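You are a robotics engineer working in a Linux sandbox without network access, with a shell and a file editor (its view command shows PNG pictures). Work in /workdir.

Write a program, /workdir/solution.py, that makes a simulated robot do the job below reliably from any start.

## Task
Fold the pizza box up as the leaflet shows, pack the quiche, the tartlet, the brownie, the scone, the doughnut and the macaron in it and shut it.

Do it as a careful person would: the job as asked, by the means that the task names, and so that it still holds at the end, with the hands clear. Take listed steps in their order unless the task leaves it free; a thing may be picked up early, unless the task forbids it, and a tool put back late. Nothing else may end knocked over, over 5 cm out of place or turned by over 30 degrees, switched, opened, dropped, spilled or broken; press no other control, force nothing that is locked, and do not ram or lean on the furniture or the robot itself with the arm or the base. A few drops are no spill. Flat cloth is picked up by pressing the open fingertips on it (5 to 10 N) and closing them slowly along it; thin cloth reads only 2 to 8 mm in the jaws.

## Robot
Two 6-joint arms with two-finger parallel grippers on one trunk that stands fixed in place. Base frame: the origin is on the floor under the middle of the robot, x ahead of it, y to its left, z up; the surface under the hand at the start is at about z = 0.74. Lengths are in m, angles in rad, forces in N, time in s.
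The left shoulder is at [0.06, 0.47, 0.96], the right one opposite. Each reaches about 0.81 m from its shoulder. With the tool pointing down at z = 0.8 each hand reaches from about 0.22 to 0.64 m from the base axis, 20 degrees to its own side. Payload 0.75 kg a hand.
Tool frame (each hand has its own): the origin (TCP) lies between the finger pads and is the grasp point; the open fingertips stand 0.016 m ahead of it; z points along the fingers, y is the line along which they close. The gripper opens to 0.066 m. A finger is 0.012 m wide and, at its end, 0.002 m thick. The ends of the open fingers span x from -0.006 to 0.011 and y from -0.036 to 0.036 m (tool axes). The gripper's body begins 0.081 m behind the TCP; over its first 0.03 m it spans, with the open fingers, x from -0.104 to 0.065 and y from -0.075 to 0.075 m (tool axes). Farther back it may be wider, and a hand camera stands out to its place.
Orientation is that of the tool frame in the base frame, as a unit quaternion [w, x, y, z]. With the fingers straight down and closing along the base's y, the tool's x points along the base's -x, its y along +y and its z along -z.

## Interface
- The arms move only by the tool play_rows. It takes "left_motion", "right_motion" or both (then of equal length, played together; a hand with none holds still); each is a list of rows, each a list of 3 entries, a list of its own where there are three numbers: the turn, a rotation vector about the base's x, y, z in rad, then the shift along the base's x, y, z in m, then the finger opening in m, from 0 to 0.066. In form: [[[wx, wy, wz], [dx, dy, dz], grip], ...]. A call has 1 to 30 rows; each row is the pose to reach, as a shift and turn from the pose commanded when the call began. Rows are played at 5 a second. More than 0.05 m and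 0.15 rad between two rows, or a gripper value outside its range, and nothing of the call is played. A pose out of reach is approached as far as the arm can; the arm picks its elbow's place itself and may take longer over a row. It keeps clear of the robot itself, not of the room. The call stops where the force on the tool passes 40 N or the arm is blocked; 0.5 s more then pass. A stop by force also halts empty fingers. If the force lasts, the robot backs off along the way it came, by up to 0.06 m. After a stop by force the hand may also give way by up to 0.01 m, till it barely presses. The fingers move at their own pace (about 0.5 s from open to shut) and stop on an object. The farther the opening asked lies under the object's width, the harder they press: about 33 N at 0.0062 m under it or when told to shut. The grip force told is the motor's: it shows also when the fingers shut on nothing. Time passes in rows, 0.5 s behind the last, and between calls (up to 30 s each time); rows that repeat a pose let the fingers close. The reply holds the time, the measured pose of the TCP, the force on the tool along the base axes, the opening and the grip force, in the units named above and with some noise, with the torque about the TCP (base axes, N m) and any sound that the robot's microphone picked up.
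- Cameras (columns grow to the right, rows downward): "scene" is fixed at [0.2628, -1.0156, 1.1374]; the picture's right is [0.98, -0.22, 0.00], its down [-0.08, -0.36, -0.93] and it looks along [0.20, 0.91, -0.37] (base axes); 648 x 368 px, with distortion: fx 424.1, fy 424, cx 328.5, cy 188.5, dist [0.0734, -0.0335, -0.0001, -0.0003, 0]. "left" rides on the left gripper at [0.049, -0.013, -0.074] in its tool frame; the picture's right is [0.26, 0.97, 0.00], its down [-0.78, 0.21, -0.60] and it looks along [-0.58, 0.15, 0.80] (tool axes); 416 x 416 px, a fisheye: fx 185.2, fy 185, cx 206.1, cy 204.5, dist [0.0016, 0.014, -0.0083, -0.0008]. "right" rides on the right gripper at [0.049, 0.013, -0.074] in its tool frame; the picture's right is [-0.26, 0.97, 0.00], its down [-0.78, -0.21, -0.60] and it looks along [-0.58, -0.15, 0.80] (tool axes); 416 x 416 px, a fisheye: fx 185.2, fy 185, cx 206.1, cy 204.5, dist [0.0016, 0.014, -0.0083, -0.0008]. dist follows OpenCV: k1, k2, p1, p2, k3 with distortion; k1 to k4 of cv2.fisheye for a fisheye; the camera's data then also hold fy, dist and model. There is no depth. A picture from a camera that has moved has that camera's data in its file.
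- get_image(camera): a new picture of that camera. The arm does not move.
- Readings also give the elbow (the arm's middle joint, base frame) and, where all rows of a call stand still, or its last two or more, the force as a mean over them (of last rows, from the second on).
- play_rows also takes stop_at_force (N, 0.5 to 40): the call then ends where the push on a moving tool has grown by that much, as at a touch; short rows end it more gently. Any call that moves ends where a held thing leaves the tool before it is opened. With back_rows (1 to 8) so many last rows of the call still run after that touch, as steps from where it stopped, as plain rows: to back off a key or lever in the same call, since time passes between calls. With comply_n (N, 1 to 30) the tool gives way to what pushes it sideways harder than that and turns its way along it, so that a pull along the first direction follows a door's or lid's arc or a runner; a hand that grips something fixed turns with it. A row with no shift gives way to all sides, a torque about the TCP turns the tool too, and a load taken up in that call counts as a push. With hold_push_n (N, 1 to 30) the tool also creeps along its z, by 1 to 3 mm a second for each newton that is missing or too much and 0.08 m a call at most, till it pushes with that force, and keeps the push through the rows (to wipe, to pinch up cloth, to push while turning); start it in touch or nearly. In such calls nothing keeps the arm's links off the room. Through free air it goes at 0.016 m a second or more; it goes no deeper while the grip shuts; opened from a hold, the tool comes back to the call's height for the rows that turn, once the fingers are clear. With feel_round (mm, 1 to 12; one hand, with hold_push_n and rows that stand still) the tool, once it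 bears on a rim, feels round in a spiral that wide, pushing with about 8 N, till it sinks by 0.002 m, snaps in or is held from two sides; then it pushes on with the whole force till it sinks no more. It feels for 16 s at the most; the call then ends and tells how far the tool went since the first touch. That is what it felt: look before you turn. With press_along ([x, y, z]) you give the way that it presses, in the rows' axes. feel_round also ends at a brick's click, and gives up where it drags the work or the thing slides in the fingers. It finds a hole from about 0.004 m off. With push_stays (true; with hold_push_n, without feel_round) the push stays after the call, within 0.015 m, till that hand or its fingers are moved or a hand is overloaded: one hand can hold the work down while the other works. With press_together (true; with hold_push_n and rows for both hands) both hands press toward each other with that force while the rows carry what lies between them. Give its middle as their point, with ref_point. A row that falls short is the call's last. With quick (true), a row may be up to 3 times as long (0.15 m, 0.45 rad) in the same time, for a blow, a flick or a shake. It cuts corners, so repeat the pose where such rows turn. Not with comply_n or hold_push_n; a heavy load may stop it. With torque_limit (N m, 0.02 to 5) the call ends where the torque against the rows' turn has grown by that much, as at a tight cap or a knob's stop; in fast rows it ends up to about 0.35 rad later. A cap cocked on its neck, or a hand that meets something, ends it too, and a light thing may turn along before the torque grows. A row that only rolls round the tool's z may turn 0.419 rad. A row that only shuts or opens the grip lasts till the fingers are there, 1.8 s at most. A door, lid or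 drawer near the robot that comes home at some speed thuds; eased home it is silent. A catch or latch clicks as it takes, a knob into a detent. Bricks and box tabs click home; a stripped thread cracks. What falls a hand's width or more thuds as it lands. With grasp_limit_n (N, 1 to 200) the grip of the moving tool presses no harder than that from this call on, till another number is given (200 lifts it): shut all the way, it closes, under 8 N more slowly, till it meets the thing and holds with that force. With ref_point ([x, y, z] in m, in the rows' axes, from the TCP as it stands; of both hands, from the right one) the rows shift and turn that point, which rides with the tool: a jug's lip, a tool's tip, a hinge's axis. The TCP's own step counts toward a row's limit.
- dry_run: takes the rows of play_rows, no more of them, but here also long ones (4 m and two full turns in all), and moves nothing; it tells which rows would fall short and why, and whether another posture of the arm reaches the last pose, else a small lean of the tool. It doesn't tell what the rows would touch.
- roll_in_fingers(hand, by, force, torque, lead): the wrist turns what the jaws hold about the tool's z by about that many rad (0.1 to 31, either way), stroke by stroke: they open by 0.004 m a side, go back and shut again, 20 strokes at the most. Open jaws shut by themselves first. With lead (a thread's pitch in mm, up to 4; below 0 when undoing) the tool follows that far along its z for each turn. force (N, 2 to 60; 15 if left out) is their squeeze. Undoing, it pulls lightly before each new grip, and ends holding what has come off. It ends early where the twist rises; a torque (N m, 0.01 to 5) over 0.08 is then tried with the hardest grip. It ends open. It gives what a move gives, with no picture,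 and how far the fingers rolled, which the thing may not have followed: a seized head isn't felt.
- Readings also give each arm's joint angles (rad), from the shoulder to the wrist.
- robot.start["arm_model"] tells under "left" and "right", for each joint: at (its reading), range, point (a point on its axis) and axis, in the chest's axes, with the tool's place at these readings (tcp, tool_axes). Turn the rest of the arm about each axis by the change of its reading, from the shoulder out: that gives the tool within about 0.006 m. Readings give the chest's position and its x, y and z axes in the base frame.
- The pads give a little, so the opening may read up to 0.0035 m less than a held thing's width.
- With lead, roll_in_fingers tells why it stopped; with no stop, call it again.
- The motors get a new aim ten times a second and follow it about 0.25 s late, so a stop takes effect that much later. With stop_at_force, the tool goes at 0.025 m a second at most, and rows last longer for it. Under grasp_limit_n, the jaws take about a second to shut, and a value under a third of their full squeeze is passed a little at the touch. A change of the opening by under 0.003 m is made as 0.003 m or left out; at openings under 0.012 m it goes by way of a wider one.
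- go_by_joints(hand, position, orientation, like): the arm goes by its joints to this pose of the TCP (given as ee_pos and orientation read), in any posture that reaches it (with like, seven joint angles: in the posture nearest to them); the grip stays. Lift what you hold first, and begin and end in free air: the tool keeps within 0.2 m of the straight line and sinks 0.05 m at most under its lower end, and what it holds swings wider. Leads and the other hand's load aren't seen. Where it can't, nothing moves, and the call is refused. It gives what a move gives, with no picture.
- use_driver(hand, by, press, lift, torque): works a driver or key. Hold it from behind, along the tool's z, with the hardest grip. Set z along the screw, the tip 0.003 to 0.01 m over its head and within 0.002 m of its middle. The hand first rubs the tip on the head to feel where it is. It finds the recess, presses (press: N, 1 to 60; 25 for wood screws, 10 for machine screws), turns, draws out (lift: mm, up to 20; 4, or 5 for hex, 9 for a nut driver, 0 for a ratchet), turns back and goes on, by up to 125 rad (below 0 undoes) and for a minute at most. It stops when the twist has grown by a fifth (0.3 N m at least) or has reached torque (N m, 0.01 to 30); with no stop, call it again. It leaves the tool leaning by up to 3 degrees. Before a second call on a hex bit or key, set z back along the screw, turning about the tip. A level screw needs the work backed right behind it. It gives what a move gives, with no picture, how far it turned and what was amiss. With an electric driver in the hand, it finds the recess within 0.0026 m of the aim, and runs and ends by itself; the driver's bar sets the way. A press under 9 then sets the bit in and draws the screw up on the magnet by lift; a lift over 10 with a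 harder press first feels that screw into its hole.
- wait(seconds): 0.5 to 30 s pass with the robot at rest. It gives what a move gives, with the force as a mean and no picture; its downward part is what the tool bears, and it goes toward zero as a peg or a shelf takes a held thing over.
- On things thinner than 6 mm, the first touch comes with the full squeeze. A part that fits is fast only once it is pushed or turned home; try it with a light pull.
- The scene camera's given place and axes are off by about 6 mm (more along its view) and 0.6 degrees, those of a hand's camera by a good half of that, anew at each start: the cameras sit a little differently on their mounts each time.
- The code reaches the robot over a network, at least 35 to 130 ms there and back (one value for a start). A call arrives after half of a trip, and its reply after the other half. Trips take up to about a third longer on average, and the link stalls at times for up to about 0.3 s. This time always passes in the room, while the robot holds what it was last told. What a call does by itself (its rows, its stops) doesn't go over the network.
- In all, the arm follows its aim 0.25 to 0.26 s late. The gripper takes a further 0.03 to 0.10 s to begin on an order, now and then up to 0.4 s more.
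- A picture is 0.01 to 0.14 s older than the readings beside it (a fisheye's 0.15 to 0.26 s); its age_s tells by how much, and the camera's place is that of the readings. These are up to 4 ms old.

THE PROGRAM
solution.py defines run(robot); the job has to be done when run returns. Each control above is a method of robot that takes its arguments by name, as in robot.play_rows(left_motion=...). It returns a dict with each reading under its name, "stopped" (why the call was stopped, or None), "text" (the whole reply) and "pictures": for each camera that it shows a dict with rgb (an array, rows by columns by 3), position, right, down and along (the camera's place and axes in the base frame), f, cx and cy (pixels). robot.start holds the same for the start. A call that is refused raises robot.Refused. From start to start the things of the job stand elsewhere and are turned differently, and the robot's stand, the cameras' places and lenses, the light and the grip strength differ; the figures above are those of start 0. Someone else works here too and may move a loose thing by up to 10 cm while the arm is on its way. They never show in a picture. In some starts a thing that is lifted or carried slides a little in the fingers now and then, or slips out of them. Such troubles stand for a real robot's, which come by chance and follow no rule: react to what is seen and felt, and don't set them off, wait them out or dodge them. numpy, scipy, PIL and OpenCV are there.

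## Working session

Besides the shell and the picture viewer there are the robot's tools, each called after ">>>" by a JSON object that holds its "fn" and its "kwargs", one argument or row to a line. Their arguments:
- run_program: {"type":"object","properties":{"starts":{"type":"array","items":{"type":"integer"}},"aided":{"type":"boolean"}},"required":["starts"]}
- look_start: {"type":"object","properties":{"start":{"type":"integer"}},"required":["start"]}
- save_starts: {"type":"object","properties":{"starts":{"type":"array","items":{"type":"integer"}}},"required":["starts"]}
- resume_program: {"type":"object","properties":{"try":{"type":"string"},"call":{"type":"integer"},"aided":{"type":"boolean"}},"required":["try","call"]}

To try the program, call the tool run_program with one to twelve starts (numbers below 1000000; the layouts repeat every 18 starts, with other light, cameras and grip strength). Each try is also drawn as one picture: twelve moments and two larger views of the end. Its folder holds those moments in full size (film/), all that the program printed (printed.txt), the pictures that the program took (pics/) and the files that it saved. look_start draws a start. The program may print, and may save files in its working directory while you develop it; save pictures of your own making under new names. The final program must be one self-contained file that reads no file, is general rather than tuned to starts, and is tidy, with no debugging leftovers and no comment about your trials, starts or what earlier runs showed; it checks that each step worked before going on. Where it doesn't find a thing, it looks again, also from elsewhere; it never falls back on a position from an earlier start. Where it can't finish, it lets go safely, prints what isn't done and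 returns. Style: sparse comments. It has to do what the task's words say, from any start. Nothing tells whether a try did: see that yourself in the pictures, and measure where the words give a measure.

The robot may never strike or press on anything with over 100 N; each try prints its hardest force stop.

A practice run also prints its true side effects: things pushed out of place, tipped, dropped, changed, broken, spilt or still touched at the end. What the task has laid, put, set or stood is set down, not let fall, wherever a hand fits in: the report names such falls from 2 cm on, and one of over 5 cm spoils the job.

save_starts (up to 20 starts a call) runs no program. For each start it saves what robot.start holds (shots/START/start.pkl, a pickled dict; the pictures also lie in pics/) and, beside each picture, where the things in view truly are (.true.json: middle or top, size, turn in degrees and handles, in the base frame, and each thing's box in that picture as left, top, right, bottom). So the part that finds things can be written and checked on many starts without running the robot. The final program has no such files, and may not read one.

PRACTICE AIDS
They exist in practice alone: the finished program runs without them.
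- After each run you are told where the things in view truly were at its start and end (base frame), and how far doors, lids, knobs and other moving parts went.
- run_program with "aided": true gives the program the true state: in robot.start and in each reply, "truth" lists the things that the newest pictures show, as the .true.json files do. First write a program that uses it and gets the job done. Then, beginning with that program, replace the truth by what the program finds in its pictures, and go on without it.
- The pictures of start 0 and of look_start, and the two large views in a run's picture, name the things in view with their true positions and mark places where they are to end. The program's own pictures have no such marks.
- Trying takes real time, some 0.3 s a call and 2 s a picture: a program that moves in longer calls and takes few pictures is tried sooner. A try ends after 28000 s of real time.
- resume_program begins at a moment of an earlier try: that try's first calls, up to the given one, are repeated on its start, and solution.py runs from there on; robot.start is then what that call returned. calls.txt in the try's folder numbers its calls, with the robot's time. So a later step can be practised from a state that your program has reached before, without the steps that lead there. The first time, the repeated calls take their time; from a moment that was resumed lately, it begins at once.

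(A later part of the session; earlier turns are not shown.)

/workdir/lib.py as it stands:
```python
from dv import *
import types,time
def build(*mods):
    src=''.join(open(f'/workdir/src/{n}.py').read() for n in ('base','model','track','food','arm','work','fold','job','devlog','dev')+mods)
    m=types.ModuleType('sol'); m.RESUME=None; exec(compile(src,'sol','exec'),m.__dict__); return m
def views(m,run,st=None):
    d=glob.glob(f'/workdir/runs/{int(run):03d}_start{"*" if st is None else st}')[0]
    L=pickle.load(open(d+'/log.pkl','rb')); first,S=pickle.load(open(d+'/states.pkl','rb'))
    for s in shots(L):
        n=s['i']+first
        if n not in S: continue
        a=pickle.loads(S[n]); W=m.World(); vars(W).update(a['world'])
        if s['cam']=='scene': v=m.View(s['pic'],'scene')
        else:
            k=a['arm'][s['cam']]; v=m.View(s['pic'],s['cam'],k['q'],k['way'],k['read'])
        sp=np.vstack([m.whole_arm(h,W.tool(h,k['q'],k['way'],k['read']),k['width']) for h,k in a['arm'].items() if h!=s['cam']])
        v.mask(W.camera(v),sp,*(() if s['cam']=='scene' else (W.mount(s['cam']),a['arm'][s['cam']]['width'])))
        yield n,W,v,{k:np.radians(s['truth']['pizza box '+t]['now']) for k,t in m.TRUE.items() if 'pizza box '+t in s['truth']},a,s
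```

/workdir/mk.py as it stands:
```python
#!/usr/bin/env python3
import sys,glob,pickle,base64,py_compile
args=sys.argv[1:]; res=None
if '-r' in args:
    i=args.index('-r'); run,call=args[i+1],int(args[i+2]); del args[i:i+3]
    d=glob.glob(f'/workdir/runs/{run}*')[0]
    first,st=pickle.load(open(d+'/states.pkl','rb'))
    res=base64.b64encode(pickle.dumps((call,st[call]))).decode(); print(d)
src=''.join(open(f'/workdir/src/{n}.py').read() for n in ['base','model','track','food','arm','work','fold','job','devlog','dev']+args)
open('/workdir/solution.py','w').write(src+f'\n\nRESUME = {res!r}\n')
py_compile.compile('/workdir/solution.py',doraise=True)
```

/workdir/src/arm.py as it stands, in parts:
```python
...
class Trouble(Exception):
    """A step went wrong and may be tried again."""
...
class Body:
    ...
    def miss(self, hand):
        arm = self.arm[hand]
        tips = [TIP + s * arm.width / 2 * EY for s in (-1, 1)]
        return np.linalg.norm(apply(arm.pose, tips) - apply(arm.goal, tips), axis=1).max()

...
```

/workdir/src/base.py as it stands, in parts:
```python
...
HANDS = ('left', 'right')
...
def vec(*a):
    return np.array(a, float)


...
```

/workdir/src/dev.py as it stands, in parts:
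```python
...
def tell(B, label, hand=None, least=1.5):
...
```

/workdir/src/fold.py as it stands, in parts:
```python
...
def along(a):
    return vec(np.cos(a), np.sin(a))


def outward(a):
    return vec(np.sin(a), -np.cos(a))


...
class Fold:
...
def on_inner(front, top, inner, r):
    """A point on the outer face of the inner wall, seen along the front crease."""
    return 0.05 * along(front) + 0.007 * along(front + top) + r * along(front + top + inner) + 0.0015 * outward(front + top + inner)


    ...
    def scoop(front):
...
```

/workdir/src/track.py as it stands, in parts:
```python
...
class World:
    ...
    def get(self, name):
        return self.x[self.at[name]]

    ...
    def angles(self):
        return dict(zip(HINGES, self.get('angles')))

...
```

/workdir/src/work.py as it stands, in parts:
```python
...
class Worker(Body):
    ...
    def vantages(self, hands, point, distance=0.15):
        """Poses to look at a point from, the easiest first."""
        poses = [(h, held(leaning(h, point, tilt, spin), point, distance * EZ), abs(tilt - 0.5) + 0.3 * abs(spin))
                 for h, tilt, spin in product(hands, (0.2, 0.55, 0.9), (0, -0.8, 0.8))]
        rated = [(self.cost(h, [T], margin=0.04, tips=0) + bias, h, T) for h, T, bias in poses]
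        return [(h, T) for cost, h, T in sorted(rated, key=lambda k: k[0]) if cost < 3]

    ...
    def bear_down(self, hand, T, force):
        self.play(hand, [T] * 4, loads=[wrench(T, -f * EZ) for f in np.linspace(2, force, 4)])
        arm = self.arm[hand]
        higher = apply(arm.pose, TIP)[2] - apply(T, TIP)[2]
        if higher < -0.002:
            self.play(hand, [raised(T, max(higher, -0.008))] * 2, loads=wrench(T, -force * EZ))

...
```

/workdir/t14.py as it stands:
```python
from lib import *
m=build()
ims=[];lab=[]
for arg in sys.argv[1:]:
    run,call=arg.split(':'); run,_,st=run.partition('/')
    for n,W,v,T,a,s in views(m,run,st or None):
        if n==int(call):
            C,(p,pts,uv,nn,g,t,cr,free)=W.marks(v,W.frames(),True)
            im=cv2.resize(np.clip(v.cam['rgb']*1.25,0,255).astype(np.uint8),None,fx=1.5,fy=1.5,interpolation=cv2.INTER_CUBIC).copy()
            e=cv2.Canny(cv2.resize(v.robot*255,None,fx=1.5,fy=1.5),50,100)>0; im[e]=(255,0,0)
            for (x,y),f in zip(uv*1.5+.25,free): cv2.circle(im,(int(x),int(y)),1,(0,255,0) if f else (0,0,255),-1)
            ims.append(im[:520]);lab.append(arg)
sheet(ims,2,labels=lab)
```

```bash
cd /workdir && cat > lg.sh <<'EOF'
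#!/bin/bash
# lg.sh RUN[_start] [from] [to]
f=$(ls -d runs/$1* | head -1)/log.txt
grep -v "^[0-9]* look . [0-9./]* e([-0-9,]*):$" $f | awk -v a=${2:-0} -v b=${3:-99999} '{ if ($1 ~ /^[0-9]+$/) c=$1; if (c>=a && c<=b) print }' | cut -c1-${W:-150}
EOF
chmod +x lg.sh; ./lg.sh 056 | head -120
```

```text
0 look s 0.92/229 e(-5,-0,-0): box(416,-166,741,-29,t0)
0 == side-:
  chose right [-0.02  0.  ] 0.2 cost 0.10 strain 0.00
8 pinned: r(-1,-1,-1) w0 g24 F(-2,1,16)
10 put at [ 0.413 -0.21  -0.519]: box(407,-204,741,-29,t0) r(-2,-1,1) w0 g24 F(-0,0,-0)
  chose right 1 0.0 0 cost 0.08 strain 0.08
19 catch -0.045 floor -0.4 (w61) a8: r(-1,-2,-1) w58 g6 F(-1,-3,25)
20 bend 21 r0.26 (w57) a8: s-=20 r(1,0,-0) w56 g10 F(-1,1,22)
21 bend 52 r0.75 (w54) a6: s-=4 box(404,-203,741,-29,t0) r(3,-1,-5) w39 g0 F(3,2,16)
24 look r 0.94/128 e(6,6,-0) [s-~6 lead 1]:
27 look r 0.79/192 e(8,5,0) [s-~6 lead 4]:
27 == side-:
  chose right 1 0.0 0 cost 0.09 strain 0.09
35 catch -0.045 floor -0.3 (w61) a8: r(-3,-1,-2) w59 g8 F(-2,1,25)
36 bend 21 r0.20 (w56) a9: s-=20 r(1,-1,1) w58 g10 F(-2,-2,27)
37 bend 52 r0.69 (w54) a6: s-=52 r(-1,-1,0) w51 g6 F(-2,-1,25)
38 bend 64 r0.87 (w52) a-0: s-=56 r(-6,-1,-2) w47 g10 F(-4,1,24)
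41 look r 0.94/125 e(6,6,-0) [s-~23 lead 3]: s-=26
41 == side-:
  chose right 1 0.0 -0.03 cost 0.09 strain 0.00
49 bend 55 r0.42 (w56) a15: s-=59 r(1,3,0) w54 g6 F(2,2,24)
50 bend 87 r0.85 (w49) a8: s-=86 r(-5,2,-1) w42 g8 F(-2,5,22)
51 bend 89 r0.87 (w48) a4: s-=82 r(-9,1,-2) w41 g8 F(-2,4,21)
54 look r 0.93/129 e(8,5,-0) [s-~44 lead 2]: s-=44
57 look r 0.78/259 e(7,5,0) [s-~44 lead 28]:
57 == side-:
  chose right 1 0.0 0 cost 0.03 strain 0.03
65 bend 75 r0.32 (w51) a24: s-=80 r(3,-0,-2) w44 g0 F(2,1,20)
66 bend 107 r0.59 (w36) a23: s-=105 r(-1,0,-0) w33 g0 F(0,0,22)
67 bend 138 r0.68 (w18) a22: s-=129 r(-3,-0,-1) w16 g0 F(-2,1,22)
68 bend 143 r0.74 (w17) a21: s-=135 r(-3,-0,-1) w14 g4 F(-1,2,24)
69 nipped: fe-=-3 be-=-3 r(-6,-1,-2) w10 g7 F(0,5,17)
73 look r 0.93/127 e(7,5,0) [s-~79 lead 26]: s-=80 fe-=-1 be-=-1 box(404,-206,741,-29,t0)
73 == side+:
  chose right side- -1 0.0 cost 0.00 strain 0.00
80 put at [ 0.405 -0.21   0.   ]: box(398,-215,742,0,t0) r(1,0,1) w40 g0 F(0,-0,-2)
  chose right -1 0.0 0.03 cost 0.72 strain 0.63
89 catch -0.045 floor -1.3 (w61) a8: r(3,-4,-2) w61 g7 F(6,2,17)
90 bend 21 r0.26 (w57) a8: s+=23 r(1,-3,1) w59 g13 F(7,2,20)
91 bend 52 r0.75 (w54) a6: s+=6 r(-2,-1,-2) w40 g0 F(5,4,21)
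94 look r 0.92/96 e(3,4,-0) [s+~5 lead 2]: box(401,-214,741,0,t0)
97 look r 0.93/182 e(6,6,-0) [s+~6 lead 38]:
97 == side+:
  chose right -1 0.0 0.03 cost 0.69 strain 0.60
106 catch -0.045 floor 0.7 (w61) a9: r(2,-3,-2) w60 g8 F(5,1,18)
107 bend 21 r0.17 (w58) a9: s+=21 r(0,-3,0) w59 g10 F(2,1,22)
108 bend 52 r0.65 (w55) a5: s+=50 r(3,-4,0) w50 g7 F(8,3,17)
109 bend 67 r0.87 (w53) a5: s+=56 box(392,-216,741,-1,t0) r(2,-3,-1) w46 g10 F(3,2,23)
112 look r 0.92/92 e(7,3,1) [s+~25 lead 0]: s+=24
115 look r 0.95/164 e(7,6,0) [s+~22 lead 3]:
118 look r 0.85/157 e(7,6,1) [s+~21 lead 2]:
121 look r 0.94/125 e(8,5,1) [s+~30 lead 1 !]:
124 look r 0.93/126 e(8,4,0) [s+~22 lead 1]:
124 == side+:
  chose right -1 -0.15 0 cost 0.42 strain 0.31
134 bend 53 r0.42 (w57) a11: s+=54 r(1,-0,-0) w51 g7 F(8,4,16)
135 bend 85 r0.86 (w50) a13: s+=75 box(382,-215,741,-3,t0) r(0,-3,-1) w43 g4 F(8,4,20)
136 bend 86 r0.87 (w49) a15: box(378,-217,741,-3,t0) r(-2,-4,-3) w42 g6 F(5,1,22)
139 look r 0.91/100 e(6,3,1) [s+~35 lead 4]: s+=38 box(373,-212,741,-2,t0)
139 == side+:
  chose right -1 -0.15 0 cost 0.60 strain 0.06
148 bend 68 r0.36 (w54) a20: s+=75 r(-3,-3,-1) w46 g0 F(1,1,19)
149 bend 99 r0.72 (w42) a18: s+=105 r(-0,-2,-1) w32 g0 F(6,2,23)
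150 bend 131 r0.87 (w21) a19: s+=129 r(1,-3,-3) w18 g0 F(5,3,19)
151 bend 143 r0.87 (w14) a19: s+=137 fe+=-5 be+=-5 r(2,-4,-0) w12 g3 F(4,3,20)
152 nipped: s+=142 fe+=-14 be+=-14 box(370,-214,741,-2,t0) r(-2,-6,-5) w10 g18 F(3,-0,12)
156 look r 0.82/105 e(5,3,1) [s+~84 lead 39] [fe+~0 !] [be+~0 !]: s+=85 fe+=-7 be+=-7
156 == back ear-:
  chose right side- -1 0.0 cost 0.00 strain 0.00
163 put at [ 0.39 -0.21  0.  ]: box(382,-215,742,0,t0) r(2,0,0) w40 g0 F(0,0,-2)
  chose right -1 0.0 0 cost 0.01 strain 0.01
  chose left [-0.06  0.19] 0.3 cost 0.00 strain 0.00
169 look l 0.93/163 e(2,11,2) [fe+~0 !]:
172 pinned: l(-2,6,-3) w0 g26 F(-4,8,17)
175 look r 0.84/68 e(2,8,1): box(384,-218,742,0,t0)
177 ear 44: s-=89 be-=14 box(397,-215,742,4,t0) r(1,-3,0) w44 g0 F(-2,-3,1)
178 ear 108: s-=120 be-=3 box(404,-211,742,6,t0) r(4,-17,-0) w48 g1 F(-0,-16,7)
179 ear 172: s-=118 box(387,-194,742,-2,t0) r(8,-26,2) w11 g1 F(2,-20,10)
182 look r 0.39/150 0.52/153 0.51/152 e(24,8,2) [s-~79 !] [fe+~0 !] [be-~100 lead 1 !]: s-=106 be-=9 box(355,-215,771,15,t15)
187 look r 0.07/315 0.11/293 0.81/263 e(26,3,2) [be+~0 !] [be-~87 lead 1 !]: s-=80 be-=6 box(411,-297,742,-19,t0)
  doubts {'side-': (80, 80)}
Traceback (most recent call last):
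  File "solution.py", line 1787, in run
    job(robot)
    ~~~^^^^^^^
  File "solution.py", line 1798, in job
    B.work()
    ~~~~~~^^
  File "solution.py", line 1660, in work
    self.attempt(name, lambda: self.angle(name) > 1.42, partial(self.ear, name))
    ~~~~~~~~~~~~^^^^^^^^^^^^^^^^^^^^^^^^^^^^^^^^^^^^^^^^^^^^^^^^^^^^^^^^^^^^^^^^
  File "solution.py", line 1156, in attempt
    if done():
       ~~~~^^
  File "solution.py", line 1660, in <lambda>
    self.attempt(name, lambda: self.angle(name) > 1.42, partial(self.ear, name))
                               ~~~~~~~~~~^^^^^^
  File "solution.py", line 1150, in angle
    self.survey()
    ~~~~~~~~~~~^^
  File "solution.py", line 1120, in survey
    seen |= self.study(self.picture(hand))
            ~~~~~~~~~~^^^^^^^^^^^^^^^^^^^^
  File "solution.py", line 1081, in study
    looked(self, view, tried, settled)  #dev
    ~~~~~~^^^^^^^^^^^^^^^^^^^^^^^^^^^^
  File "solution.py", line 1771, in looked
    s += f' [{SHORT[k]}~{est:.0f}' + (f' lead {W.leads[k]:.0f}' if k in B.unsure else '') + (' !' if a and abs(a['now'] - est) > 5 else '') + ']'
                                               ~~~~~~~^^^
KeyError: 'back ear-'
```

```bash
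cd /workdir && ./lg.sh 055 139 240; grep -n "def \|pin" src/f2.py src/f4.py src/f5.py | head -60
```

```text
139 look r 0.80/131 e(23,6,-0) [s+~104 lead 9 !]: s+=76
139 == back ear-:
  chose right -1 0.0 0 cost 0.02 strain 0.02
  chose left [-0.04  0.19] 0.4 cost 0.10 strain 0.00
145 look l 0.89/221 e(13,18,1) [s+~104 !]:
148 pinned: l(-2,4,-8) w0 g24 F(-1,1,6)
151 look r 0.54/119 0.62/121 0.57/119 e(2,9,1):
155 ear 44: s-=79 be-=42 r(1,-1,1) w44 g0 F(-1,-2,1)
156 ear 108: s-=85 be-=118 box(377,-218,742,-1,t0) r(1,-0,1) w51 g0 F(-1,-2,1)
157 ear 172: s-=81 be-=172 box(373,-219,742,-2,t0) r(1,-0,2) w10 g7 F(2,-1,0)
160 look r 0.76/144 e(7,10,1) [be-~86 lead 4]: s-=77 be-=90 box(376,-219,741,-1,t0)
160 == back ear+:
  chose right -1 0.0 0 cost 0.00 strain 0.00
  chose left [-0.04  0.19] 0.3 cost 0.02 strain 0.02
167 look l 0.94/169 e(7,12,1) [s+~103 !]:
169 pinned: l(-1,4,-8) w0 g24 F(0,-0,9)
174 ear 44: s+=79 be+=42 r(2,-7,-1) w44 g0 F(3,-1,-2)
175 ear 108: s+=83 be+=114 box(373,-219,742,-2,t0) r(0,-2,0) w49 g0 F(1,-1,1)
176 ear 172: be+=172 r(0,-3,1) w10 g14 F(-4,-2,1)
179 look r 0.79/166 e(6,12,1) [be+~90 lead 4]: s+=75 be+=90 box(369,-219,742,-3,t0)
179 == front ear+:
  chose right side- -1 0.0 cost 0.00 strain 0.00
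188 put at [ 0.39 -0.21  0.  ]: box(373,-217,741,0,t0) r(1,-3,0) w40 g0 F(-1,-0,-2)
  chose right side- -1 0.0 cost 0.00 strain 0.00
196 put at [ 0.39 -0.21  0.  ]: r(2,-1,0) w40 g0 F(-1,-0,-2)
  chose right side- -1 0.0 cost 0.00 strain 0.00
204 put at [ 0.39 -0.21  0.  ]: box(377,-220,742,-1,t0) r(1,1,1) w40 g0 F(-1,1,-1)
  chose right 1 0.3 -0.15 cost 0.81 strain 0.34
  chose left [-0.04  0.19] 0.4 cost 0.10 strain 0.00
212 pinned: l(-3,4,-7) w0 g24 F(-1,0,11)
217 ear 44: s+=92 fe+=43 r(-1,2,-3) w44 g0 F(4,4,-1)
218 ear 108: fe+=102 box(369,-222,742,-3,t0) r(-0,7,4) w49 g0 F(4,5,2)
219 ear 172: s+=83 fe+=172 r(-4,5,1) w11 g11 F(-6,-2,5)
222 look r 0.94/212 e(2,11,1) [fe+~80 lead 0 !]: s+=76 fe+=90
227 look r 0.93/132 e(4,11,0) [fe+~93 lead 11]:
227 == front ear-:
  chose right side- -1 0.0 cost 0.00 strain 0.00
234 put at [ 0.39 -0.21  0.  ]: box(376,-219,741,-2,t0) r(2,0,1) w40 g0 F(-1,-0,-1)
  chose right -1 0.0 0 cost 0.00 strain 0.00
  chose left [-0.04  0.19] 0.4 cost 1.79 strain 0.00
src/f2.py:3:def leaning(hand, point, tilt, spin=0.0):
src/f2.py:5:    return aim(out * np.sin(tilt) - EZ * np.cos(tilt), -rz(spin) @ out)
src/f2.py:8:def pin(B, h, local, force=12, least=.3):
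src/f2.py:10:    def at(z, tilt):
src/f2.py:17:    B.play(h, [T] * 4, loads=[wrench(T, -f * EZ) for f in np.linspace(2, force, 4)]); tell(B, f'pin tilt {tilt:.2f}', h)
src/f2.py:20:def unpin(B, h):
src/f2.py:26:def ear_poses(W, name, c, pitch, roll):
src/f2.py:31:    def at(th, up=0, back=False):
src/f2.py:40:def ear(B, name, h, end=3.0):
src/f2.py:62:def place(B, h, x, y, yaw, side='side-', s=0.0):
src/f2.py:67:    def at(box, c, pitch, up=0):
src/f4.py:3:def along(a): return vec(np.cos(a), np.sin(a))
src/f4.py:4:def outward(a): return vec(np.sin(a), -np.cos(a))
src/f4.py:7:def on_inner(front, top, inner, r):
src/f4.py:11:def straddle(W, outer, inner, fl, fu, c, pitch, s):
src/f4.py:19:def jaws(outer, tilt, fl=(0, 0), w=OPEN):
src/f4.py:23:def raise_front(B, h):
src/f4.py:27:    def first(f):
src/f4.py:33:    def second(top):
src/f4.py:54:def roll_in(B, h):
src/f4.py:56:    def moment(f, p): return p[0] * f[1] - p[1] * f[0]
src/f4.py:57:    def state(front, top, inner, bend=1.0, back=0.0):
src/f4.py:67:    def path():
src/f5.py:6:    def __init__(self, B, name, hand, c, pitch, s):
src/f5.py:11:    def update(self):
src/f5.py:14:    def at(self, a, z, roll, w):
src/f5.py:17:    def bear(self, a, states, force, grips=None, z=CARD / 2, **options):
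src/f5.py:28:    def inside(self):
src/f5.py:33:    def plan(self, want):
src/f5.py:38:        def edge(t): return vec(a, -CARD / 2) + L * along(t) + .0015 * outward(t)
src/f5.py:42:        def state(t):
src/f5.py:49:    def path(self, want):
src/f5.py:53:    def catch(self, a, w, press):
src/f5.py:69:    def bend(self, want, hold=0):
src/f5.py:106:def best_fold(B, name, hands, want):
src/f5.py:108:    def cost(f):
```

```bash
cd /workdir && cat > ed.py <<'EOF'
def sub(path, old, new, count=1):
    path = f'/workdir/src/{path}.py'
    s = open(path).read()
    assert old in s, (path, old)
    open(path, 'w').write(s.replace(old, new, count))
EOF
python3 - <<'EOF'
from ed import sub
sub('dev', "W.leads[k]", "W.leads.get(k, -1)")
sub('work', """        for hand, T in self.vantages(HANDS, point)[:4]:""", """        for k, (hand, T) in enumerate(self.vantages(HANDS, point)[:4]):""")
sub('work', "if seen and not self.unsure:", "if seen and (k or not self.unsure):")
sub('job', "[(0, 0.13), (0, 0.19), (-0.06, 0.19), (0.07, 0.19)]", "[(0, 0.04), (0, 0.07)] if name[0] == 'b' else [(0, 0.19), (-0.05, 0.19), (0.05, 0.19)]")
sub('work', "self.bear_down(hand, path(*how)[2], 12)", "self.bear_down(hand, path(*how)[2], 15)")
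sub('job', """            tell(self, f'ear {np.degrees(angles[-1]):.0f}', hand)  #dev
""", """            tell(self, f'ear {np.degrees(angles[-1]):.0f}', hand)  #dev
            if self.miss(hand) > 0.014:
                raise Trouble('the ear is in the way')
""")
EOF
./mk.py main -r 056 156
```

```text
/workdir/runs/056_start3
```

>>> {"fn": "resume_program", "kwargs": {
  "try": "056_start3",
  "call": 156,
  "aided": true
}}

```text
start 3: the program ran to its end; ended at 959 s after 484 calls; force stops 0; side effects: none; picture: runs/057_start3/film.png
truly, at the start (base frame, m): pizza box middle [0.416, -0.166, 0.741], turned 151.0 degrees; quiche middle [0.541, 0.125, 0.759], turned 76.0 degrees; pizza box inside top [0.415, -0.168, 0.743], turned 151.0 degrees; tartlet middle [0.561, 0.205, 0.759], turned 76.0 degrees; brownie middle [0.461, 0.145, 0.76], turned 76.0 degrees; scone middle [0.481, 0.225, 0.763], turned 76.0 degrees; doughnut middle [0.382, 0.165, 0.761], turned 76.0 degrees; macaron middle [0.402, 0.245, 0.761], turned 76.0 degrees; pizza box right side middle [0.309, -0.107, 0.741], turned to 0.0 degrees (shut 90.0, open 0.0); pizza box right front ear middle [0.371, 0.004, 0.741], turned to 0.0 degrees (shut 90.0, open 0.0); pizza box right back ear middle [0.248, -0.218, 0.741], turned to 0.0 degrees (shut 90.0, open 0.0); pizza box front wall middle [0.477, -0.055, 0.741], turned to -0.0 degrees (shut 90.0, open 0.0); pizza box wall top middle [0.49, -0.03, 0.741], turned to -0.0 degrees (shut 90.0, open 0.0); pastry board middle [0.471, 0.185, 0.745], turned 76.0 degrees; pizza box inner wall middle [0.504, -0.006, 0.741], turned to 0.0 degrees (shut 90.0, open 0.0); pizza box back wall middle [0.354, -0.277, 0.741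], turned to -0.0 degrees (shut 90.0, open 0.0)
truly, at the end (base frame, m): pizza box middle [0.393, -0.181, 0.741], turned 179.0 degrees; quiche middle [0.541, 0.125, 0.759], turned 76.0 degrees; pizza box inside top [0.393, -0.182, 0.743], turned 179.0 degrees; tartlet middle [0.561, 0.205, 0.759], turned 76.0 degrees; brownie middle [0.461, 0.145, 0.76], turned 76.0 degrees; scone middle [0.481, 0.225, 0.763], turned 76.0 degrees; doughnut middle [0.382, 0.165, 0.761], turned 76.0 degrees; macaron middle [0.402, 0.245, 0.761], turned 76.0 degrees; pizza box left back ear middle [0.462, -0.282, 0.769], turned to 87.7 degrees (shut 90.0, open 0.0); pizza box right back ear middle [0.318, -0.278, 0.771], turned to 87.5 degrees (shut 90.0, open 0.0); pizza box right front ear middle [0.323, -0.08, 0.771], turned to 87.8 degrees (shut 90.0, open 0.0); pizza box back wall middle [0.39, -0.307, 0.741], turned to 0.0 degrees (shut 90.0, open 0.0); pizza box front wall middle [0.396, -0.054, 0.742], turned to 0.0 degrees (shut 90.0, open 0.0); pizza box wall top middle [0.397, -0.026, 0.742], turned to 9.9 degrees (shut 90.0, open 0.0); pizza box inner wall middle [0.397, 0.001, 0.751], turned to 9.6 degrees (shut 90.0, open 0.0); pizza box left front ear middle [0.465, -0.083, 0.769], turned to 87.8 degrees (shut 90.0, open 0.0)
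truly, parts that move: pizza box right side turns from 90 (shut) to 0 (open) degrees: 0 at the start, 0 to 136.5 on the way, 79.8 at the end; pizza box right front ear turns from 90 (shut) to 0 (open) degrees: 0 at the start, -2.9 to 172 on the way, 87.8 at the end; pizza box right back ear turns from 90 (shut) to 0 (open) degrees: 0 at the start, -2.9 to 171.5 on the way, 87.5 at the end; pizza box front wall turns from 90 (shut) to 0 (open) degrees: -0 at the start, -0.2 to 8.3 on the way, 0 at the end; pizza box wall top turns from 90 (shut) to 0 (open) degrees: -0 at the start, -0.1 to 26.9 on the way, 9.9 at the end; pizza box inner wall turns from 90 (shut) to 0 (open) degrees: 0 at the start, 0 to 27.6 on the way, 9.6 at the end; pizza box back wall turns from 90 (shut) to 0 (open) degrees: -0 at the start, -0.6 to 0.5 on the way, 0 at the end; pizza box left side turns from 90 (shut) to 0 (open) degrees: 0 at the start, 0 to 143.5 on the way, 85 at the end
640 calls, cpu 72
Traceback (most recent call last):
  File "solution.py", line 1789, in run
    job(robot)
    ~~~^^^^^^^
  File "solution.py", line 1800, in job
    B.work()
    ~~~~~~^^
  File "solution.py", line 1663, in work
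    self.attempt('front wall', lambda: self.locked, self.front_wall, 12)
    ~~~~~~~~~~~~^^^^^^^^^^^^^^^^^^^^^^^^^^^^^^^^^^^^^^^^^^^^^^^^^^^^^^^^
  File "solution.py", line 1164, in attempt
    raise Failed(what)
<run_path>.Failed: front wall
```

```bash
cd /workdir && ./lg.sh 057 | head -150
```

```text
156 == back ear-: s+=85 s-=79 fe+=-7 be+=-7 box(368,-213,741,-2,t0)
  chose right side- -1 0.0 cost 0.00 strain 0.00
163 put at [ 0.39 -0.21  0.  ]: box(383,-215,742,0,t0) r(2,-0,1) w40 g0 F(-1,0,-1)
  chose right -1 0.0 0 cost 0.01 strain 0.01
  chose left [0.   0.07] 0.8 cost 1.26 strain 0.76
169 look l 0.91/141 e(-1,14,2) [fe+~0 !]:
171 pinned: l(0,2,-2) w0 g26 F(0,1,16)
174 look r 0.84/65 e(2,11,2) [fe+~0 !]:
178 ear 44: be-=45 r(2,-2,-0) w45 g1 F(-1,-2,2)
179 ear 108: s-=88 be-=114 r(0,-0,-0) w50 g0 F(-2,-2,1)
180 ear 172: s-=85 be-=172 r(1,-1,0) w11 g1 F(1,1,0)
183 look r 0.89/150 e(5,10,1) [fe+~0 !] [be-~86 lead 6]: s-=80 be-=88
183 == back ear+:
  chose right -1 0.0 0 cost 0.00 strain 0.00
  chose left [0.   0.07] 0.7 cost 1.17 strain 0.77
190 look l 0.88/134 e(1,13,1) [fe+~0 !]:
195 pinned: l(-0,1,0) w0 g26 F(-4,8,18)
198 look r 0.80/80 e(3,12,1) [fe+~0 !] [be+~0 !]:
200 ear 44: be+=34 r(2,-8,-1) w44 g0 F(3,-3,0)
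201 ear 108: s+=92 be+=111 r(-1,-3,-2) w50 g0 F(-2,-2,1)
202 ear 172: s+=85 be+=172 r(1,-3,-0) w10 g12 F(-3,-3,2)
205 look r 0.73/153 e(-1,12,1) [fe+~0 !] [be+~86 lead 5]: be+=88
205 == front ear+:
  chose right 1 0.3 -0.15 cost 0.79 strain 0.32
  chose left [-0.05  0.19] 0.4 cost 0.10 strain 0.00
212 look l 0.84/179 e(1,12,1) [fe+~0 !]:
216 pinned: l(-1,2,-0) w0 g25 F(-3,6,20)
219 look r 0.94/119 e(3,13,2) [fe+~0 !]:
221 ear 44: s+=92 fe+=53 r(-0,1,-2) w44 g0 F(3,3,0)
222 ear 108: fe+=113 r(-1,2,-2) w50 g0 F(2,3,-0)
223 ear 172: s+=86 fe+=172 box(383,-218,742,0,t0) r(-2,3,-1) w12 g1 F(-2,-1,1)
226 look r 0.96/204 e(1,14,2) [fe+~76 lead 1 !]: fe+=88
231 look r 0.86/140 e(2,14,2) [fe+~93 lead 5 !]:
231 == front ear-:
  chose right -1 0.0 0 cost 0.00 strain 0.00
  chose left [0.05 0.19] 0.5 cost 0.38 strain 0.15
240 pinned: l(-0,2,-0) w0 g25 F(-6,7,19)
245 ear 44: s-=85 fe-=38 box(386,-221,742,1,t0) r(-0,3,0) w44 g0 F(1,5,-1)
246 ear 108: s-=88 fe-=108 r(-1,0,-2) w50 g0 F(2,3,-1)
247 ear 172: s-=80 fe-=172 box(391,-222,742,2,t0) r(2,-0,-0) w11 g0 F(2,2,-0)
250 look r 0.88/103 e(1,13,1) [fe-~90 lead 10]: fe-=88
250 == front wall:
  chose right 1 0.0 -0.02 cost 0.39 strain 0.35
259 catch -0.045 floor -0.1 (w61) a4: r(1,0,-0) w58 g13 F(3,4,17)
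260 bend 21 r0.29 (w59) a4: top=11 inner=11 r(1,-1,0) w57 g9 F(4,4,18)
261 bend 52 r0.81 (w58) a0: top=27 inner=23 r(1,2,0) w50 g8 F(5,6,20)
262 bend 54 r0.85 (w58) a3: top=25 inner=28 box(387,-227,742,2,t0) r(-2,-1,-3) w50 g10 F(4,6,19)
265 look r 0.84/140 e(2,10,2) [top~9 lead 1] [inner~9 lead 1]: top=8 inner=7
265 == front wall:
268 look r 0.90/231 e(3,12,2) [top~9 lead 3] [inner~9 lead 3]:
  chose right side- -1 0.0 cost 0.00 strain 0.00
275 put at [ 0.391 -0.17   0.   ]: box(389,-182,742,-2,t0) r(-1,1,0) w40 g0 F(1,-0,-2)
  chose left -1 -0.4 -0.02 cost 1.29 strain 0.81
  chose right [ 0.   -0.07] 0.2 cost 0.28 strain 0.07
284 pinned: r(-0,-0,0) w0 g19 F(-0,0,17)
289 step (w66): l(-1,0,-0) w66 g1 F(-3,5,2)
290 step (w66): l(-2,-4,4) w66 g0 F(1,-2,-2)
291 step (w66): l(-2,-2,3) w66 g0 F(-0,0,-2)
292 step (w66): l(-2,-3,2) w66 g0 F(-1,3,1)
293 step (w66): l(-0,-0,2) w66 g0 F(-1,3,0)
294 step (w66): l(-2,-1,1) w66 g0 F(-1,3,-0)
295 step (w66): l(-2,-0,0) w66 g0 F(-2,4,0)
296 step (w66): l(-3,0,-2) w66 g0 F(-2,4,1)
297 step (w66): l(-2,-2,-3) w66 g0 F(-3,5,1)
298 step (w66): l(-3,1,-6) w66 g0 F(-1,4,1)
299 step (w66): l(-2,3,-9) w66 g0 F(-2,5,0)
300 step (w66): l(1,5,-9) w66 g0 F(-2,5,1)
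301 step (w66): l(1,8,-11) w66 g0 F(-2,4,-0)
305 look l 0.88/168 e(-4,2,1) [front~-1 lead 19] [top~12 lead 2] [inner~7 lead 4]:
305 == front wall:
310 look l 0.86/203 e(-3,8,1) [top~10 lead 12]:
  chose left -1 -0.4 -0.02 cost 1.29 strain 0.81
  chose right [ 0.   -0.07] 0.2 cost 0.31 strain 0.10
317 pinned: r(-2,2,0) w0 g19 F(-6,-0,19)
322 step (w66): l(-2,1,0) w66 g1 F(-2,5,2)
323 step (w66): top=10 inner=10 l(-4,-3,3) w66 g0 F(-0,0,-1)
324 step (w66): l(-4,-3,3) w66 g0 F(0,1,-1)
325 step (w66): l(-3,-2,3) w66 g0 F(-2,3,-0)
326 step (w66): l(-1,-1,2) w66 g0 F(-1,3,1)
327 step (w66): l(-1,-1,1) w66 g0 F(-1,4,0)
328 step (w66): l(-2,-1,-0) w66 g0 F(-1,4,1)
329 step (w66): l(-1,-0,-2) w66 g0 F(-2,5,0)
330 step (w66): l(-3,-1,-4) w66 g0 F(-2,5,-0)
331 step (w66): l(-3,1,-6) w66 g0 F(-2,5,1)
332 step (w66): l(-3,4,-9) w66 g0 F(-2,5,1)
333 step (w66): l(-0,6,-9) w66 g0 F(-2,6,1)
334 step (w66): l(0,6,-10) w66 g0 F(-3,6,0)
338 look l 0.89/175 e(-3,2,1) [front~2 lead 13] [top~8 lead 2] [inner~9 lead 4]:
338 == front wall:
343 look l 0.88/206 e(-2,8,2) [top~8 lead 24]:
  chose left -1 -0.4 -0.02 cost 1.31 strain 0.83
  chose right [ 0.   -0.07] 0.2 cost 0.31 strain 0.09
350 pinned: r(-1,2,2) w0 g19 F(-0,0,24)
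355 step (w66): l(-1,-1,-0) w66 g0 F(-2,4,1)
356 step (w66): l(-2,-4,2) w66 g0 F(-0,-0,-2)
357 step (w66): l(-3,-3,1) w66 g0 F(-1,1,-2)
358 step (w66): l(-3,-2,1) w66 g0 F(-2,4,0)
359 step (w66): l(-0,-2,0) w66 g0 F(-2,3,1)
360 step (w66): l(-1,-2,1) w66 g0 F(-2,4,1)
361 step (w66): l(-2,-1,0) w66 g0 F(-2,4,1)
362 step (w66): l(-2,-1,-2) w66 g0 F(-2,5,0)
363 step (w66): l(-3,0,-2) w66 g0 F(-1,5,0)
364 step (w66): l(-3,1,-6) w66 g0 F(-3,5,-0)
365 step (w66): l(-1,3,-9) w66 g0 F(-2,5,-1)
366 step (w66): l(-1,5,-10) w66 g0 F(-2,5,0)
367 step (w66): l(1,7,-9) w66 g0 F(-1,4,1)
371 look l 0.89/174 e(-2,2,2) [front~-1 lead 20] [top~15 lead 1 !] [inner~7 lead 4]:
371 == front wall:
376 look l 0.88/204 e(-0,8,2) [top~14 lead 23]:
  chose left -1 -0.4 -0.02 cost 1.33 strain 0.85
  chose right [ 0.   -0.07] 0.2 cost 0.32 strain 0.08
384 pinned: r(0,0,1) w0 g19 F(-2,-1,16)
389 step (w66): l(-3,1,-1) w66 g0 F(-2,5,0)
390 step (w66): front=8 top=16 inner=14 l(-3,1,-4) w66 g0 F(-0,1,-3)
391 step (w66): front=-0 top=10 inner=9 l(-5,-2,-1) w66 g0 F(0,0,-1)
392 step (w66): l(-3,-2,0) w66 g0 F(-2,3,0)
393 step (w66): l(-2,-1,0) w66 g0 F(-1,4,-0)
394 step (w66): l(-3,-1,0) w66 g0 F(-1,4,-0)
395 step (w66): l(-1,0,-2) w66 g0 F(-2,4,-0)
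396 step (w66): l(-2,-1,-2) w66 g0 F(-2,4,1)
397 step (w66): l(-3,-1,-3) w66 g0 F(-2,4,0)
398 step (w66): l(-3,1,-6) w66 g0 F(-3,6,-0)
399 step (w66): l(-1,3,-8) w66 g0 F(-2,5,0)
400 step (w66): l(2,6,-10) w66 g0 F(-2,6,1)
401 step (w66): l(1,6,-9) w66 g0 F(-2,5,0)
405 look l 0.89/172 e(-2,2,1) [front~1 lead 12] [top~7 lead 2] [inner~9 lead 4]:
405 == front wall:
410 look l 0.87/207 e(-0,8,2) [top~8 lead 23]:
  chose left -1 -0.4 -0.02 cost 1.33 strain 0.86
  chose right [ 0.   -0.07] 0.2 cost 0.31 strain 0.09
417 pinned: r(-1,0,2) w0 g19 F(-3,-1,24)
422 step (w66): l(-2,-0,0) w66 g1 F(-2,4,1)
423 step (w66): l(-3,-3,2) w66 g0 F(-1,0,-3)
424 step (w66): l(-1,-2,0) w66 g0 F(0,1,-1)
425 step (w66): l(-2,-3,2) w66 g0 F(-2,4,1)
426 step (w66): l(-0,-1,2) w66 g0 F(-2,3,0)
427 step (w66): l(-1,-1,1) w66 g0 F(-1,3,0)
428 step (w66): l(-2,-0,-1) w66 g0 F(-2,5,-0)
429 step (w66): l(-1,0,-2) w66 g0 F(-1,4,1)
430 step (w66): l(-2,-1,-4) w66 g0 F(-2,5,0)
431 step (w66): l(-3,0,-6) w66 g0 F(-1,5,0)
432 step (w66): l(-2,3,-9) w66 g0 F(-2,5,1)
433 step (w66): l(-0,4,-9) w66 g0 F(-2,6,1)
434 step (w66): l(1,5,-8) w66 g0 F(-2,3,1)
438 look l 0.90/174 e(-1,2,2) [fe+~93 !] [front~3 lead 9] [top~4 lead 2 !] [inner~10 lead 4]:
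438 == front wall:
443 look l 0.90/206 e(2,8,2) [fe+~94 !] [top~7 lead 26]:
  chose left -1 -0.4 -0.02 cost 1.34 strain 0.87
  chose right [ 0.   -0.07] 0.2 cost 0.31 strain 0.07
448 look r 0.81/102 e(1,9,2) [fe+~94 !]:
```

```bash
cd /workdir && sed -n 1,53p src/f4.py; grep -l "raise_front(B" runs/0[34]*/solution.py | head -3 >/dev/null; for r in runs/03[4-9]* runs/04[0-4]*; do grep -H -i -A16 "^raise" $r/printed.txt | cut -d/ -f2- | cut -c1-190 | head -18; done | tail -40
```

```text
def along(a): return vec(np.cos(a), np.sin(a))
def outward(a): return vec(np.sin(a), -np.cos(a))


def on_inner(front, top, inner, r):
    return .05 * along(front) + .007 * along(front + top) + r * along(front + top + inner) + .0015 * outward(front + top + inner)


def straddle(W, outer, inner, fl, fu, c, pitch, s):
    d, F = inner - outer, crease(W, 'front', s)
    w = np.linalg.norm(d)
    T = finger(F, c, pitch, *inner, -np.arctan2(d[1], -d[0]), w)
    load = sum(wrench(T, F[:3, :3] @ vec(f[0], 0, f[1]), TIP + side * c * w / 2 * EY) for f, side in ((fl, 1), (fu, -1)))
    return T, w, load


def jaws(outer, tilt, fl=(0, 0), w=OPEN):
    return vec(*outer), outer + w * vec(-np.cos(tilt), np.sin(tilt)), vec(*fl), vec(0, 0)


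def raise_front(B, h):
    W, arm = B.world, B.arm[h]
    t0, i0, lean = W.angles['top'], W.angles['inner'], .42
    down = -vec(np.sin(lean), np.cos(lean))
    def first(f):
        a = f + t0 + i0
        E = on_inner(f, t0, i0, .0473)
        d = np.interp(f, [0, .5, .9], [E[1] * 0 + (on_inner(0, t0, i0, .0473)[1] - .002) / np.cos(lean), .012, .02])
        tip = E + d * down if a < np.pi / 2 - lean else on_inner(f, t0, i0, .0473 - d)
        return jaws(tip, lean, -outward(a) * np.interp(f, [0, .26, 1.5], [0, 1, 2.5]) - along(a) * np.interp(f, [0, .5, .9], [3, 2, 0]))
    def second(top):
        inner, r = np.interp(top, [t0, 1.5], [i0, .3]), np.interp(top, [t0, .8], [.027, .012])
        return jaws(on_inner(1.53, top, inner, r), np.interp(top, [t0, 1.2], [lean, .3]), -outward(1.53 + top + inner) * (.05 + .13 * top) / (r + .007))
    start = first(0)[0]
    states = [jaws(start + (.012, .05), lean), jaws(start + (.012, .002), lean)] + [first(f) for f in np.linspace(0, 1.5, 7)] + [second(t) for t in np.linspace(t0, 1.5, 8)[1:]]
    best = min((strain(h, [straddle(W, *k, c, p, s)[0] for k in states[::2]]) + abs(p) + 5 * abs(s), c, p, s)
               for c in (-1, 1) for p in np.arange(-.6, .61, .1) for s in (0, -.015, .015))
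    print('raise', np.round(best, 2))
    how = best[1:]
    B.travel(h, *straddle(W, *states[0], *how)[:2]); look(B, h); B.picture('right')
    B.move(h, *straddle(W, *states[1], *how)[:2], exact=.002); full(B, 'behind', h)
    states = states[1:]
    for k, (a, b) in enumerate(zip(states, states[1:])):
        P, ws, loads = zip(*[straddle(W, *[x + t * (y - x) for x, y in zip(a, b)], *how) for t in np.linspace(0, 1, 4)[1:]])
        B.play(h, P, ws, loads, firm=.5 * (k > 3)); full(B, f'step {k}', h)
        if B.miss(h) > .018: break
    B.take(B.robot.wait(seconds=6)); full(B, 'held', h)
    B.play(h, [straddle(W, *jaws(p, .3), *how)[0] for p in (vec(-.015, .062), vec(0, .07), vec(.02, .08), vec(.04, .09))], free=True)
    look(B, h); full(B, 'off', h)
```

```bash
cd /workdir && grep -l "step 3" runs/*/printed.txt; f=$(grep -l "step 3" runs/*/printed.txt | tail -1); grep -B6 -A13 "behind" $f | cut -c1-170 | tail -24; cat t7.py | head -30
```

```text
runs/021_start15/printed.txt
runs/023_start15/printed.txt
runs/026_start15/printed.txt
runs/029_start15/printed.txt
runs/030_start15/printed.txt
runs/031_start15/printed.txt
runs/032_start15/printed.txt
runs/033_start15/printed.txt
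239 gripped: s+=88 s-=82 fe+=93 be+=90 be-=90 front=30 top=53 inner=13 box(388,-170,742,-3,t0) r off(-0.8,-0.2,0.0) w2.2 g23 F(1,1,-1)
240 moved: s+=90 box(368,-99,742,-1,t0) r off(1.8,-1.3,2.4) w2.0 g23 F(-3,-4,1)
242 off 132/166: s+=80 fe-=91
248 pin tilt 0.30: r off(-0.3,-0.3,0.9) w0.0 g13 F(-1,-1,18)
roll [ 0.92 -1.   -0.4   0.  ]
253 behind: l off(-0.7,0.2,-1.2) w56.9 g0 F(-1,2,2)
254 step 0 w50: front=32 top=54 l off(0.8,0.9,0.4) w49.9 g0 F(-1,2,1)
255 step 1 w50: front=44 top=62 inner=13 l off(0.2,1.3,-0.4) w49.8 g0 F(-2,3,1)
256 step 2 w49: front=55 top=71 inner=15 l off(0.4,0.9,-0.6) w49.8 g0 F(-2,4,2)
257 step 3 w48: front=71 top=74 inner=17 l off(2.3,3.5,-0.6) w47.3 g2 F(-2,6,3)
stopped: None row 3 (row 3: joint 4 at its end (1 is at the shoulder); short by 0.005 m and 0.07 rad)
258 step 4 w46: fe+=96 fe-=93 front=74 l off(0.0,0.0,0.0) w47.4 g1 F(0,3,4)
259 step 5 w45: s+=83 fe+=109 fe-=106 front=84 top=73 inner=18 l off(2.3,-3.9,4.3) w45.2 g2 F(0,4,4)
260 step 6 w43: s+=85 fe+=114 fe-=110 front=87 l off(2.6,-5.3,8.1) w44.7 g0 F(1,2,7)
261 step 7 w41: s+=90 fe+=119 fe-=115 front=90 top=77 inner=20 l off(2.5,-6.4,9.4) w42.8 g2 F(3,2,7)
262 step 8 w39: s+=92 fe+=120 fe-=116 front=91 top=76 inner=23 l off(1.7,-8.0,15.0) w40.9 g5 F(-2,7,16)
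263 step 9 w35: fe+=120 top=74 inner=26 l off(1.4,-9.0,21.8) w40.5 g11 F(-6,12,25)
264 squeeze: fe+=119 top=72 inner=29 l off(1.5,-9.0,21.7) w40.1 g22 F(-7,11,23)
265 upright: fe+=118 fe-=115 top=74 inner=26 l off(0.7,-11.6,28.0) w26.2 g23 F(-4,8,14)
import sys
from dv import *
L=load(sys.argv[1]); first=pickle.load(open(glob.glob(f'runs/{int(sys.argv[1]):03d}*/states.pkl')[0],'rb'))[0]
S=[s for s in shots(L) if len(sys.argv)<3 or str(s['i']+first) in sys.argv[2:]]
print([(s['i']+first,s['cam']) for s in shots(L)])
if len(sys.argv)>2: sheet([s['pic']['rgb'] for s in S],min(3,len(S)),labels=[s['i']+first for s in S])
```

```bash
cd /workdir && for r in 026 029; do grep -B3 -A12 "behind" runs/${r}_start15/printed.txt | cut -c1-150 | head -17; done; python3 t14.py 057:285 057:287 057:288 2>&1 | tail -3; grep -n "^28[3-9]" runs/057*/calls.txt | cut -c1-100
```

```text
roll [ 0.93  1.   -0.   -0.06]
256 behind: s+=80 s-=80 fe-=88 be+=90 be-=89 front=24 top=12 inner=72 box(367,-128,741,0,t0) l off(0.2,0.5,0.2) w65.7 g0 F(0,-1,2)
257 step 0 w66: fe-=91 l off(-1.4,-0.3,-0.9) w65.7 g0 F(0,-0,1)
258 step 1 w66: front=41 l off(3.7,-0.1,1.9) w66.0 g1 F(-1,5,1)
259 step 2 w66: front=46 l off(3.0,0.8,-2.7) w66.0 g1 F(1,1,-5)
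260 step 3 w66: front=51 box(367,-128,744,0,t1) l off(4.4,3.0,-1.8) w66.0 g1 F(3,4,-6)
261 step 4 w66: front=66 back=2 l off(4.6,0.6,1.8) w66.0 g1 F(1,7,-2)
262 step 5 w66: front=81 l off(0.4,0.3,1.2) w66.0 g1 F(1,5,-2)
263 step 6 w66: front=85 box(366,-128,741,1,t0) l off(-2.9,-2.0,1.5) w66.0 g1 F(0,6,-1)
264 step 7 w57: front=90 l off(-10.7,-7.8,5.4) w58.2 g1 F(0,2,2)
265 step 8 w55: front=86 l off(-4.2,-1.6,-1.1) w55.5 g1 F(-1,4,-2)
266 step 9 w53: front=82 l off(-2.1,0.2,-1.2) w53.0 g2 F(-1,3,-2)
267 step 10 w50: front=79 inner=78 l off(2.4,1.3,-0.8) w50.2 g0 F(-3,4,2)
268 step 11 w49: front=77 inner=86 l off(1.8,0.8,-1.0) w50.2 g0 F(-1,4,1)
206 pin tilt 0.30: s+=80 s-=82 fe+=93 fe-=91 be+=90 be-=90 box(382,-169,741,-3,t0) r off(0.0,-0.9,0.5) w0.0 g18 F(-2,0,15)
raise [ 1.17 -1.   -0.5  -0.02]
211 behind: top=8 inner=8 l off(-0.1,0.4,-0.6) w65.7 g0 F(-1,3,2)
212 step 0: l off(-2.6,-3.0,1.1) w65.8 g0 F(-1,4,1)
213 step 1: front=8 top=14 inner=13 l off(-2.8,-2.4,-1.6) w65.9 g1 F(0,2,-3)
214 step 2: front=14 top=20 inner=18 l off(-1.4,0.8,-2.8) w66.0 g1 F(1,1,-2)
215 step 3: front=21 top=27 inner=25 l off(0.0,2.3,-0.3) w66.0 g0 F(-2,7,0)
216 step 4: front=35 top=30 inner=27 l off(1.6,0.3,3.3) w66.0 g1 F(-3,7,2)
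217 step 5: front=48 top=33 l off(1.7,-1.2,3.2) w66.0 g1 F(-1,7,2)
218 step 6: front=62 inner=26 l off(1.5,-0.6,3.2) w65.8 g1 F(-0,6,3)
219 step 7: front=64 top=42 inner=28 l off(1.6,-2.0,5.1) w65.6 g0 F(-0,5,4)
220 step 8: front=56 top=63 l off(1.1,-0.2,-0.7) w65.6 g0 F(-0,6,4)
221 step 9: front=49 top=79 l off(-1.0,1.0,-5.3) w65.6 g0 F(-0,4,3)
222 step 10: fe+=94 fe-=91 front=48 top=83 l off(-0.8,1.8,-3.7) w65.6 g0 F(1,6,6)
223 step 11: fe+=100 fe-=97 front=52 top=84 inner=27 l off(0.4,0.4,-0.3) w65.3 g0 F(0,4,9)
283:283 461.7 s play_rows
284:284 463.1 s play_rows
285:285 466.1 s go_by_joints
286:286 467.4 s play_rows
287:287 467.4 s get_image
288:288 468.7 s play_rows
289:289 469.8 s play_rows
```

View /workdir/v/a.png

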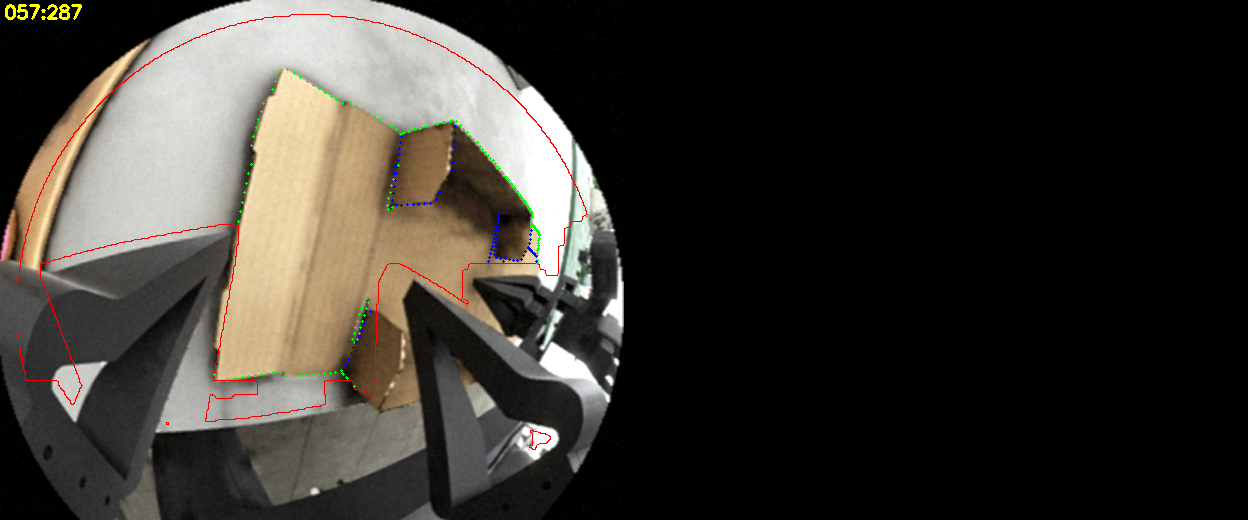

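```bash
cd /workdir && cat t14.py; ls runs/057*/film | head -20
```

```text
from lib import *
m=build()
ims=[];lab=[]
for arg in sys.argv[1:]:
    run,call=arg.split(':'); run,_,st=run.partition('/')
    for n,W,v,T,a,s in views(m,run,st or None):
        if n==int(call):
            C,(p,pts,uv,nn,g,t,cr,free)=W.marks(v,W.frames(),True)
            im=cv2.resize(np.clip(v.cam['rgb']*1.25,0,255).astype(np.uint8),None,fx=1.5,fy=1.5,interpolation=cv2.INTER_CUBIC).copy()
            e=cv2.Canny(cv2.resize(v.robot*255,None,fx=1.5,fy=1.5),50,100)>0; im[e]=(255,0,0)
            for (x,y),f in zip(uv*1.5+.25,free): cv2.circle(im,(int(x),int(y)),1,(0,255,0) if f else (0,0,255),-1)
            ims.append(im[:520]);lab.append(arg)
sheet(ims,2,labels=lab)
00_0s.png
01_34s.png
02_78s.png
03_103s.png
04_156s.png
05_224s.png
06_316s.png
07_440s.png
08_607s.png
09_713s.png
10_835s.png
11_959s.png
```

```bash
cd /workdir && python3 - <<'EOF'
from ed import sub
sub('fold', """        a = front + top + inner
        d = np.interp(front, [0, 0.5, 0.9], [(on_inner(0, top, inner, 0.0473)[1] - 0.002) / np.cos(lean), 0.012, 0.02])
        tip = on_inner(front, top, inner, 0.0473 - d)
        if a < np.pi / 2 - lean:
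            tip = on_inner(front, top, inner, 0.0473) - d * vec(np.sin(lean), np.cos(lean))
        push = outward(a) * np.interp(front, [0, 0.26, 1.5], [0, 1, 2.5]) + along(a) * np.interp(front, [0, 0.5, 0.9], [3, 2, 0])
""", """        curl = np.interp(front, [0, 0.37, 0.8], [0, 0.28, 0.33])
        shape, a = (front, top + curl, inner + curl), front + top + inner + 2 * curl
        edge = on_inner(*shape, 0.0473)
        d = min((edge[1] - 0.002) / np.cos(lean), np.interp(front, [0.1, 0.5], [0.025, 0.019]))
        tip = edge - d * (vec(np.sin(lean), np.cos(lean)) if a < np.pi / 2 - lean else along(a))
        push = outward(a) * np.interp(front, [0, 0.26, 1.2], [0, 1.5, 2.5]) + along(a) * np.interp(front, [0, 0.15, 0.3], [3, 2, 0])
""")
sub('fold', "[scoop(f) for f in np.linspace(0, 1.5, 7)]", "[scoop(f) for f in (0, 0.07, 0.17, 0.3, 0.5, 0.75, 1.0, 1.2)]")
sub('job', "0.5 * (k > 3)", "0.5 * (k > 4)")
EOF
./mk.py main -r 057 265
```

```text
/workdir/runs/057_start3
```

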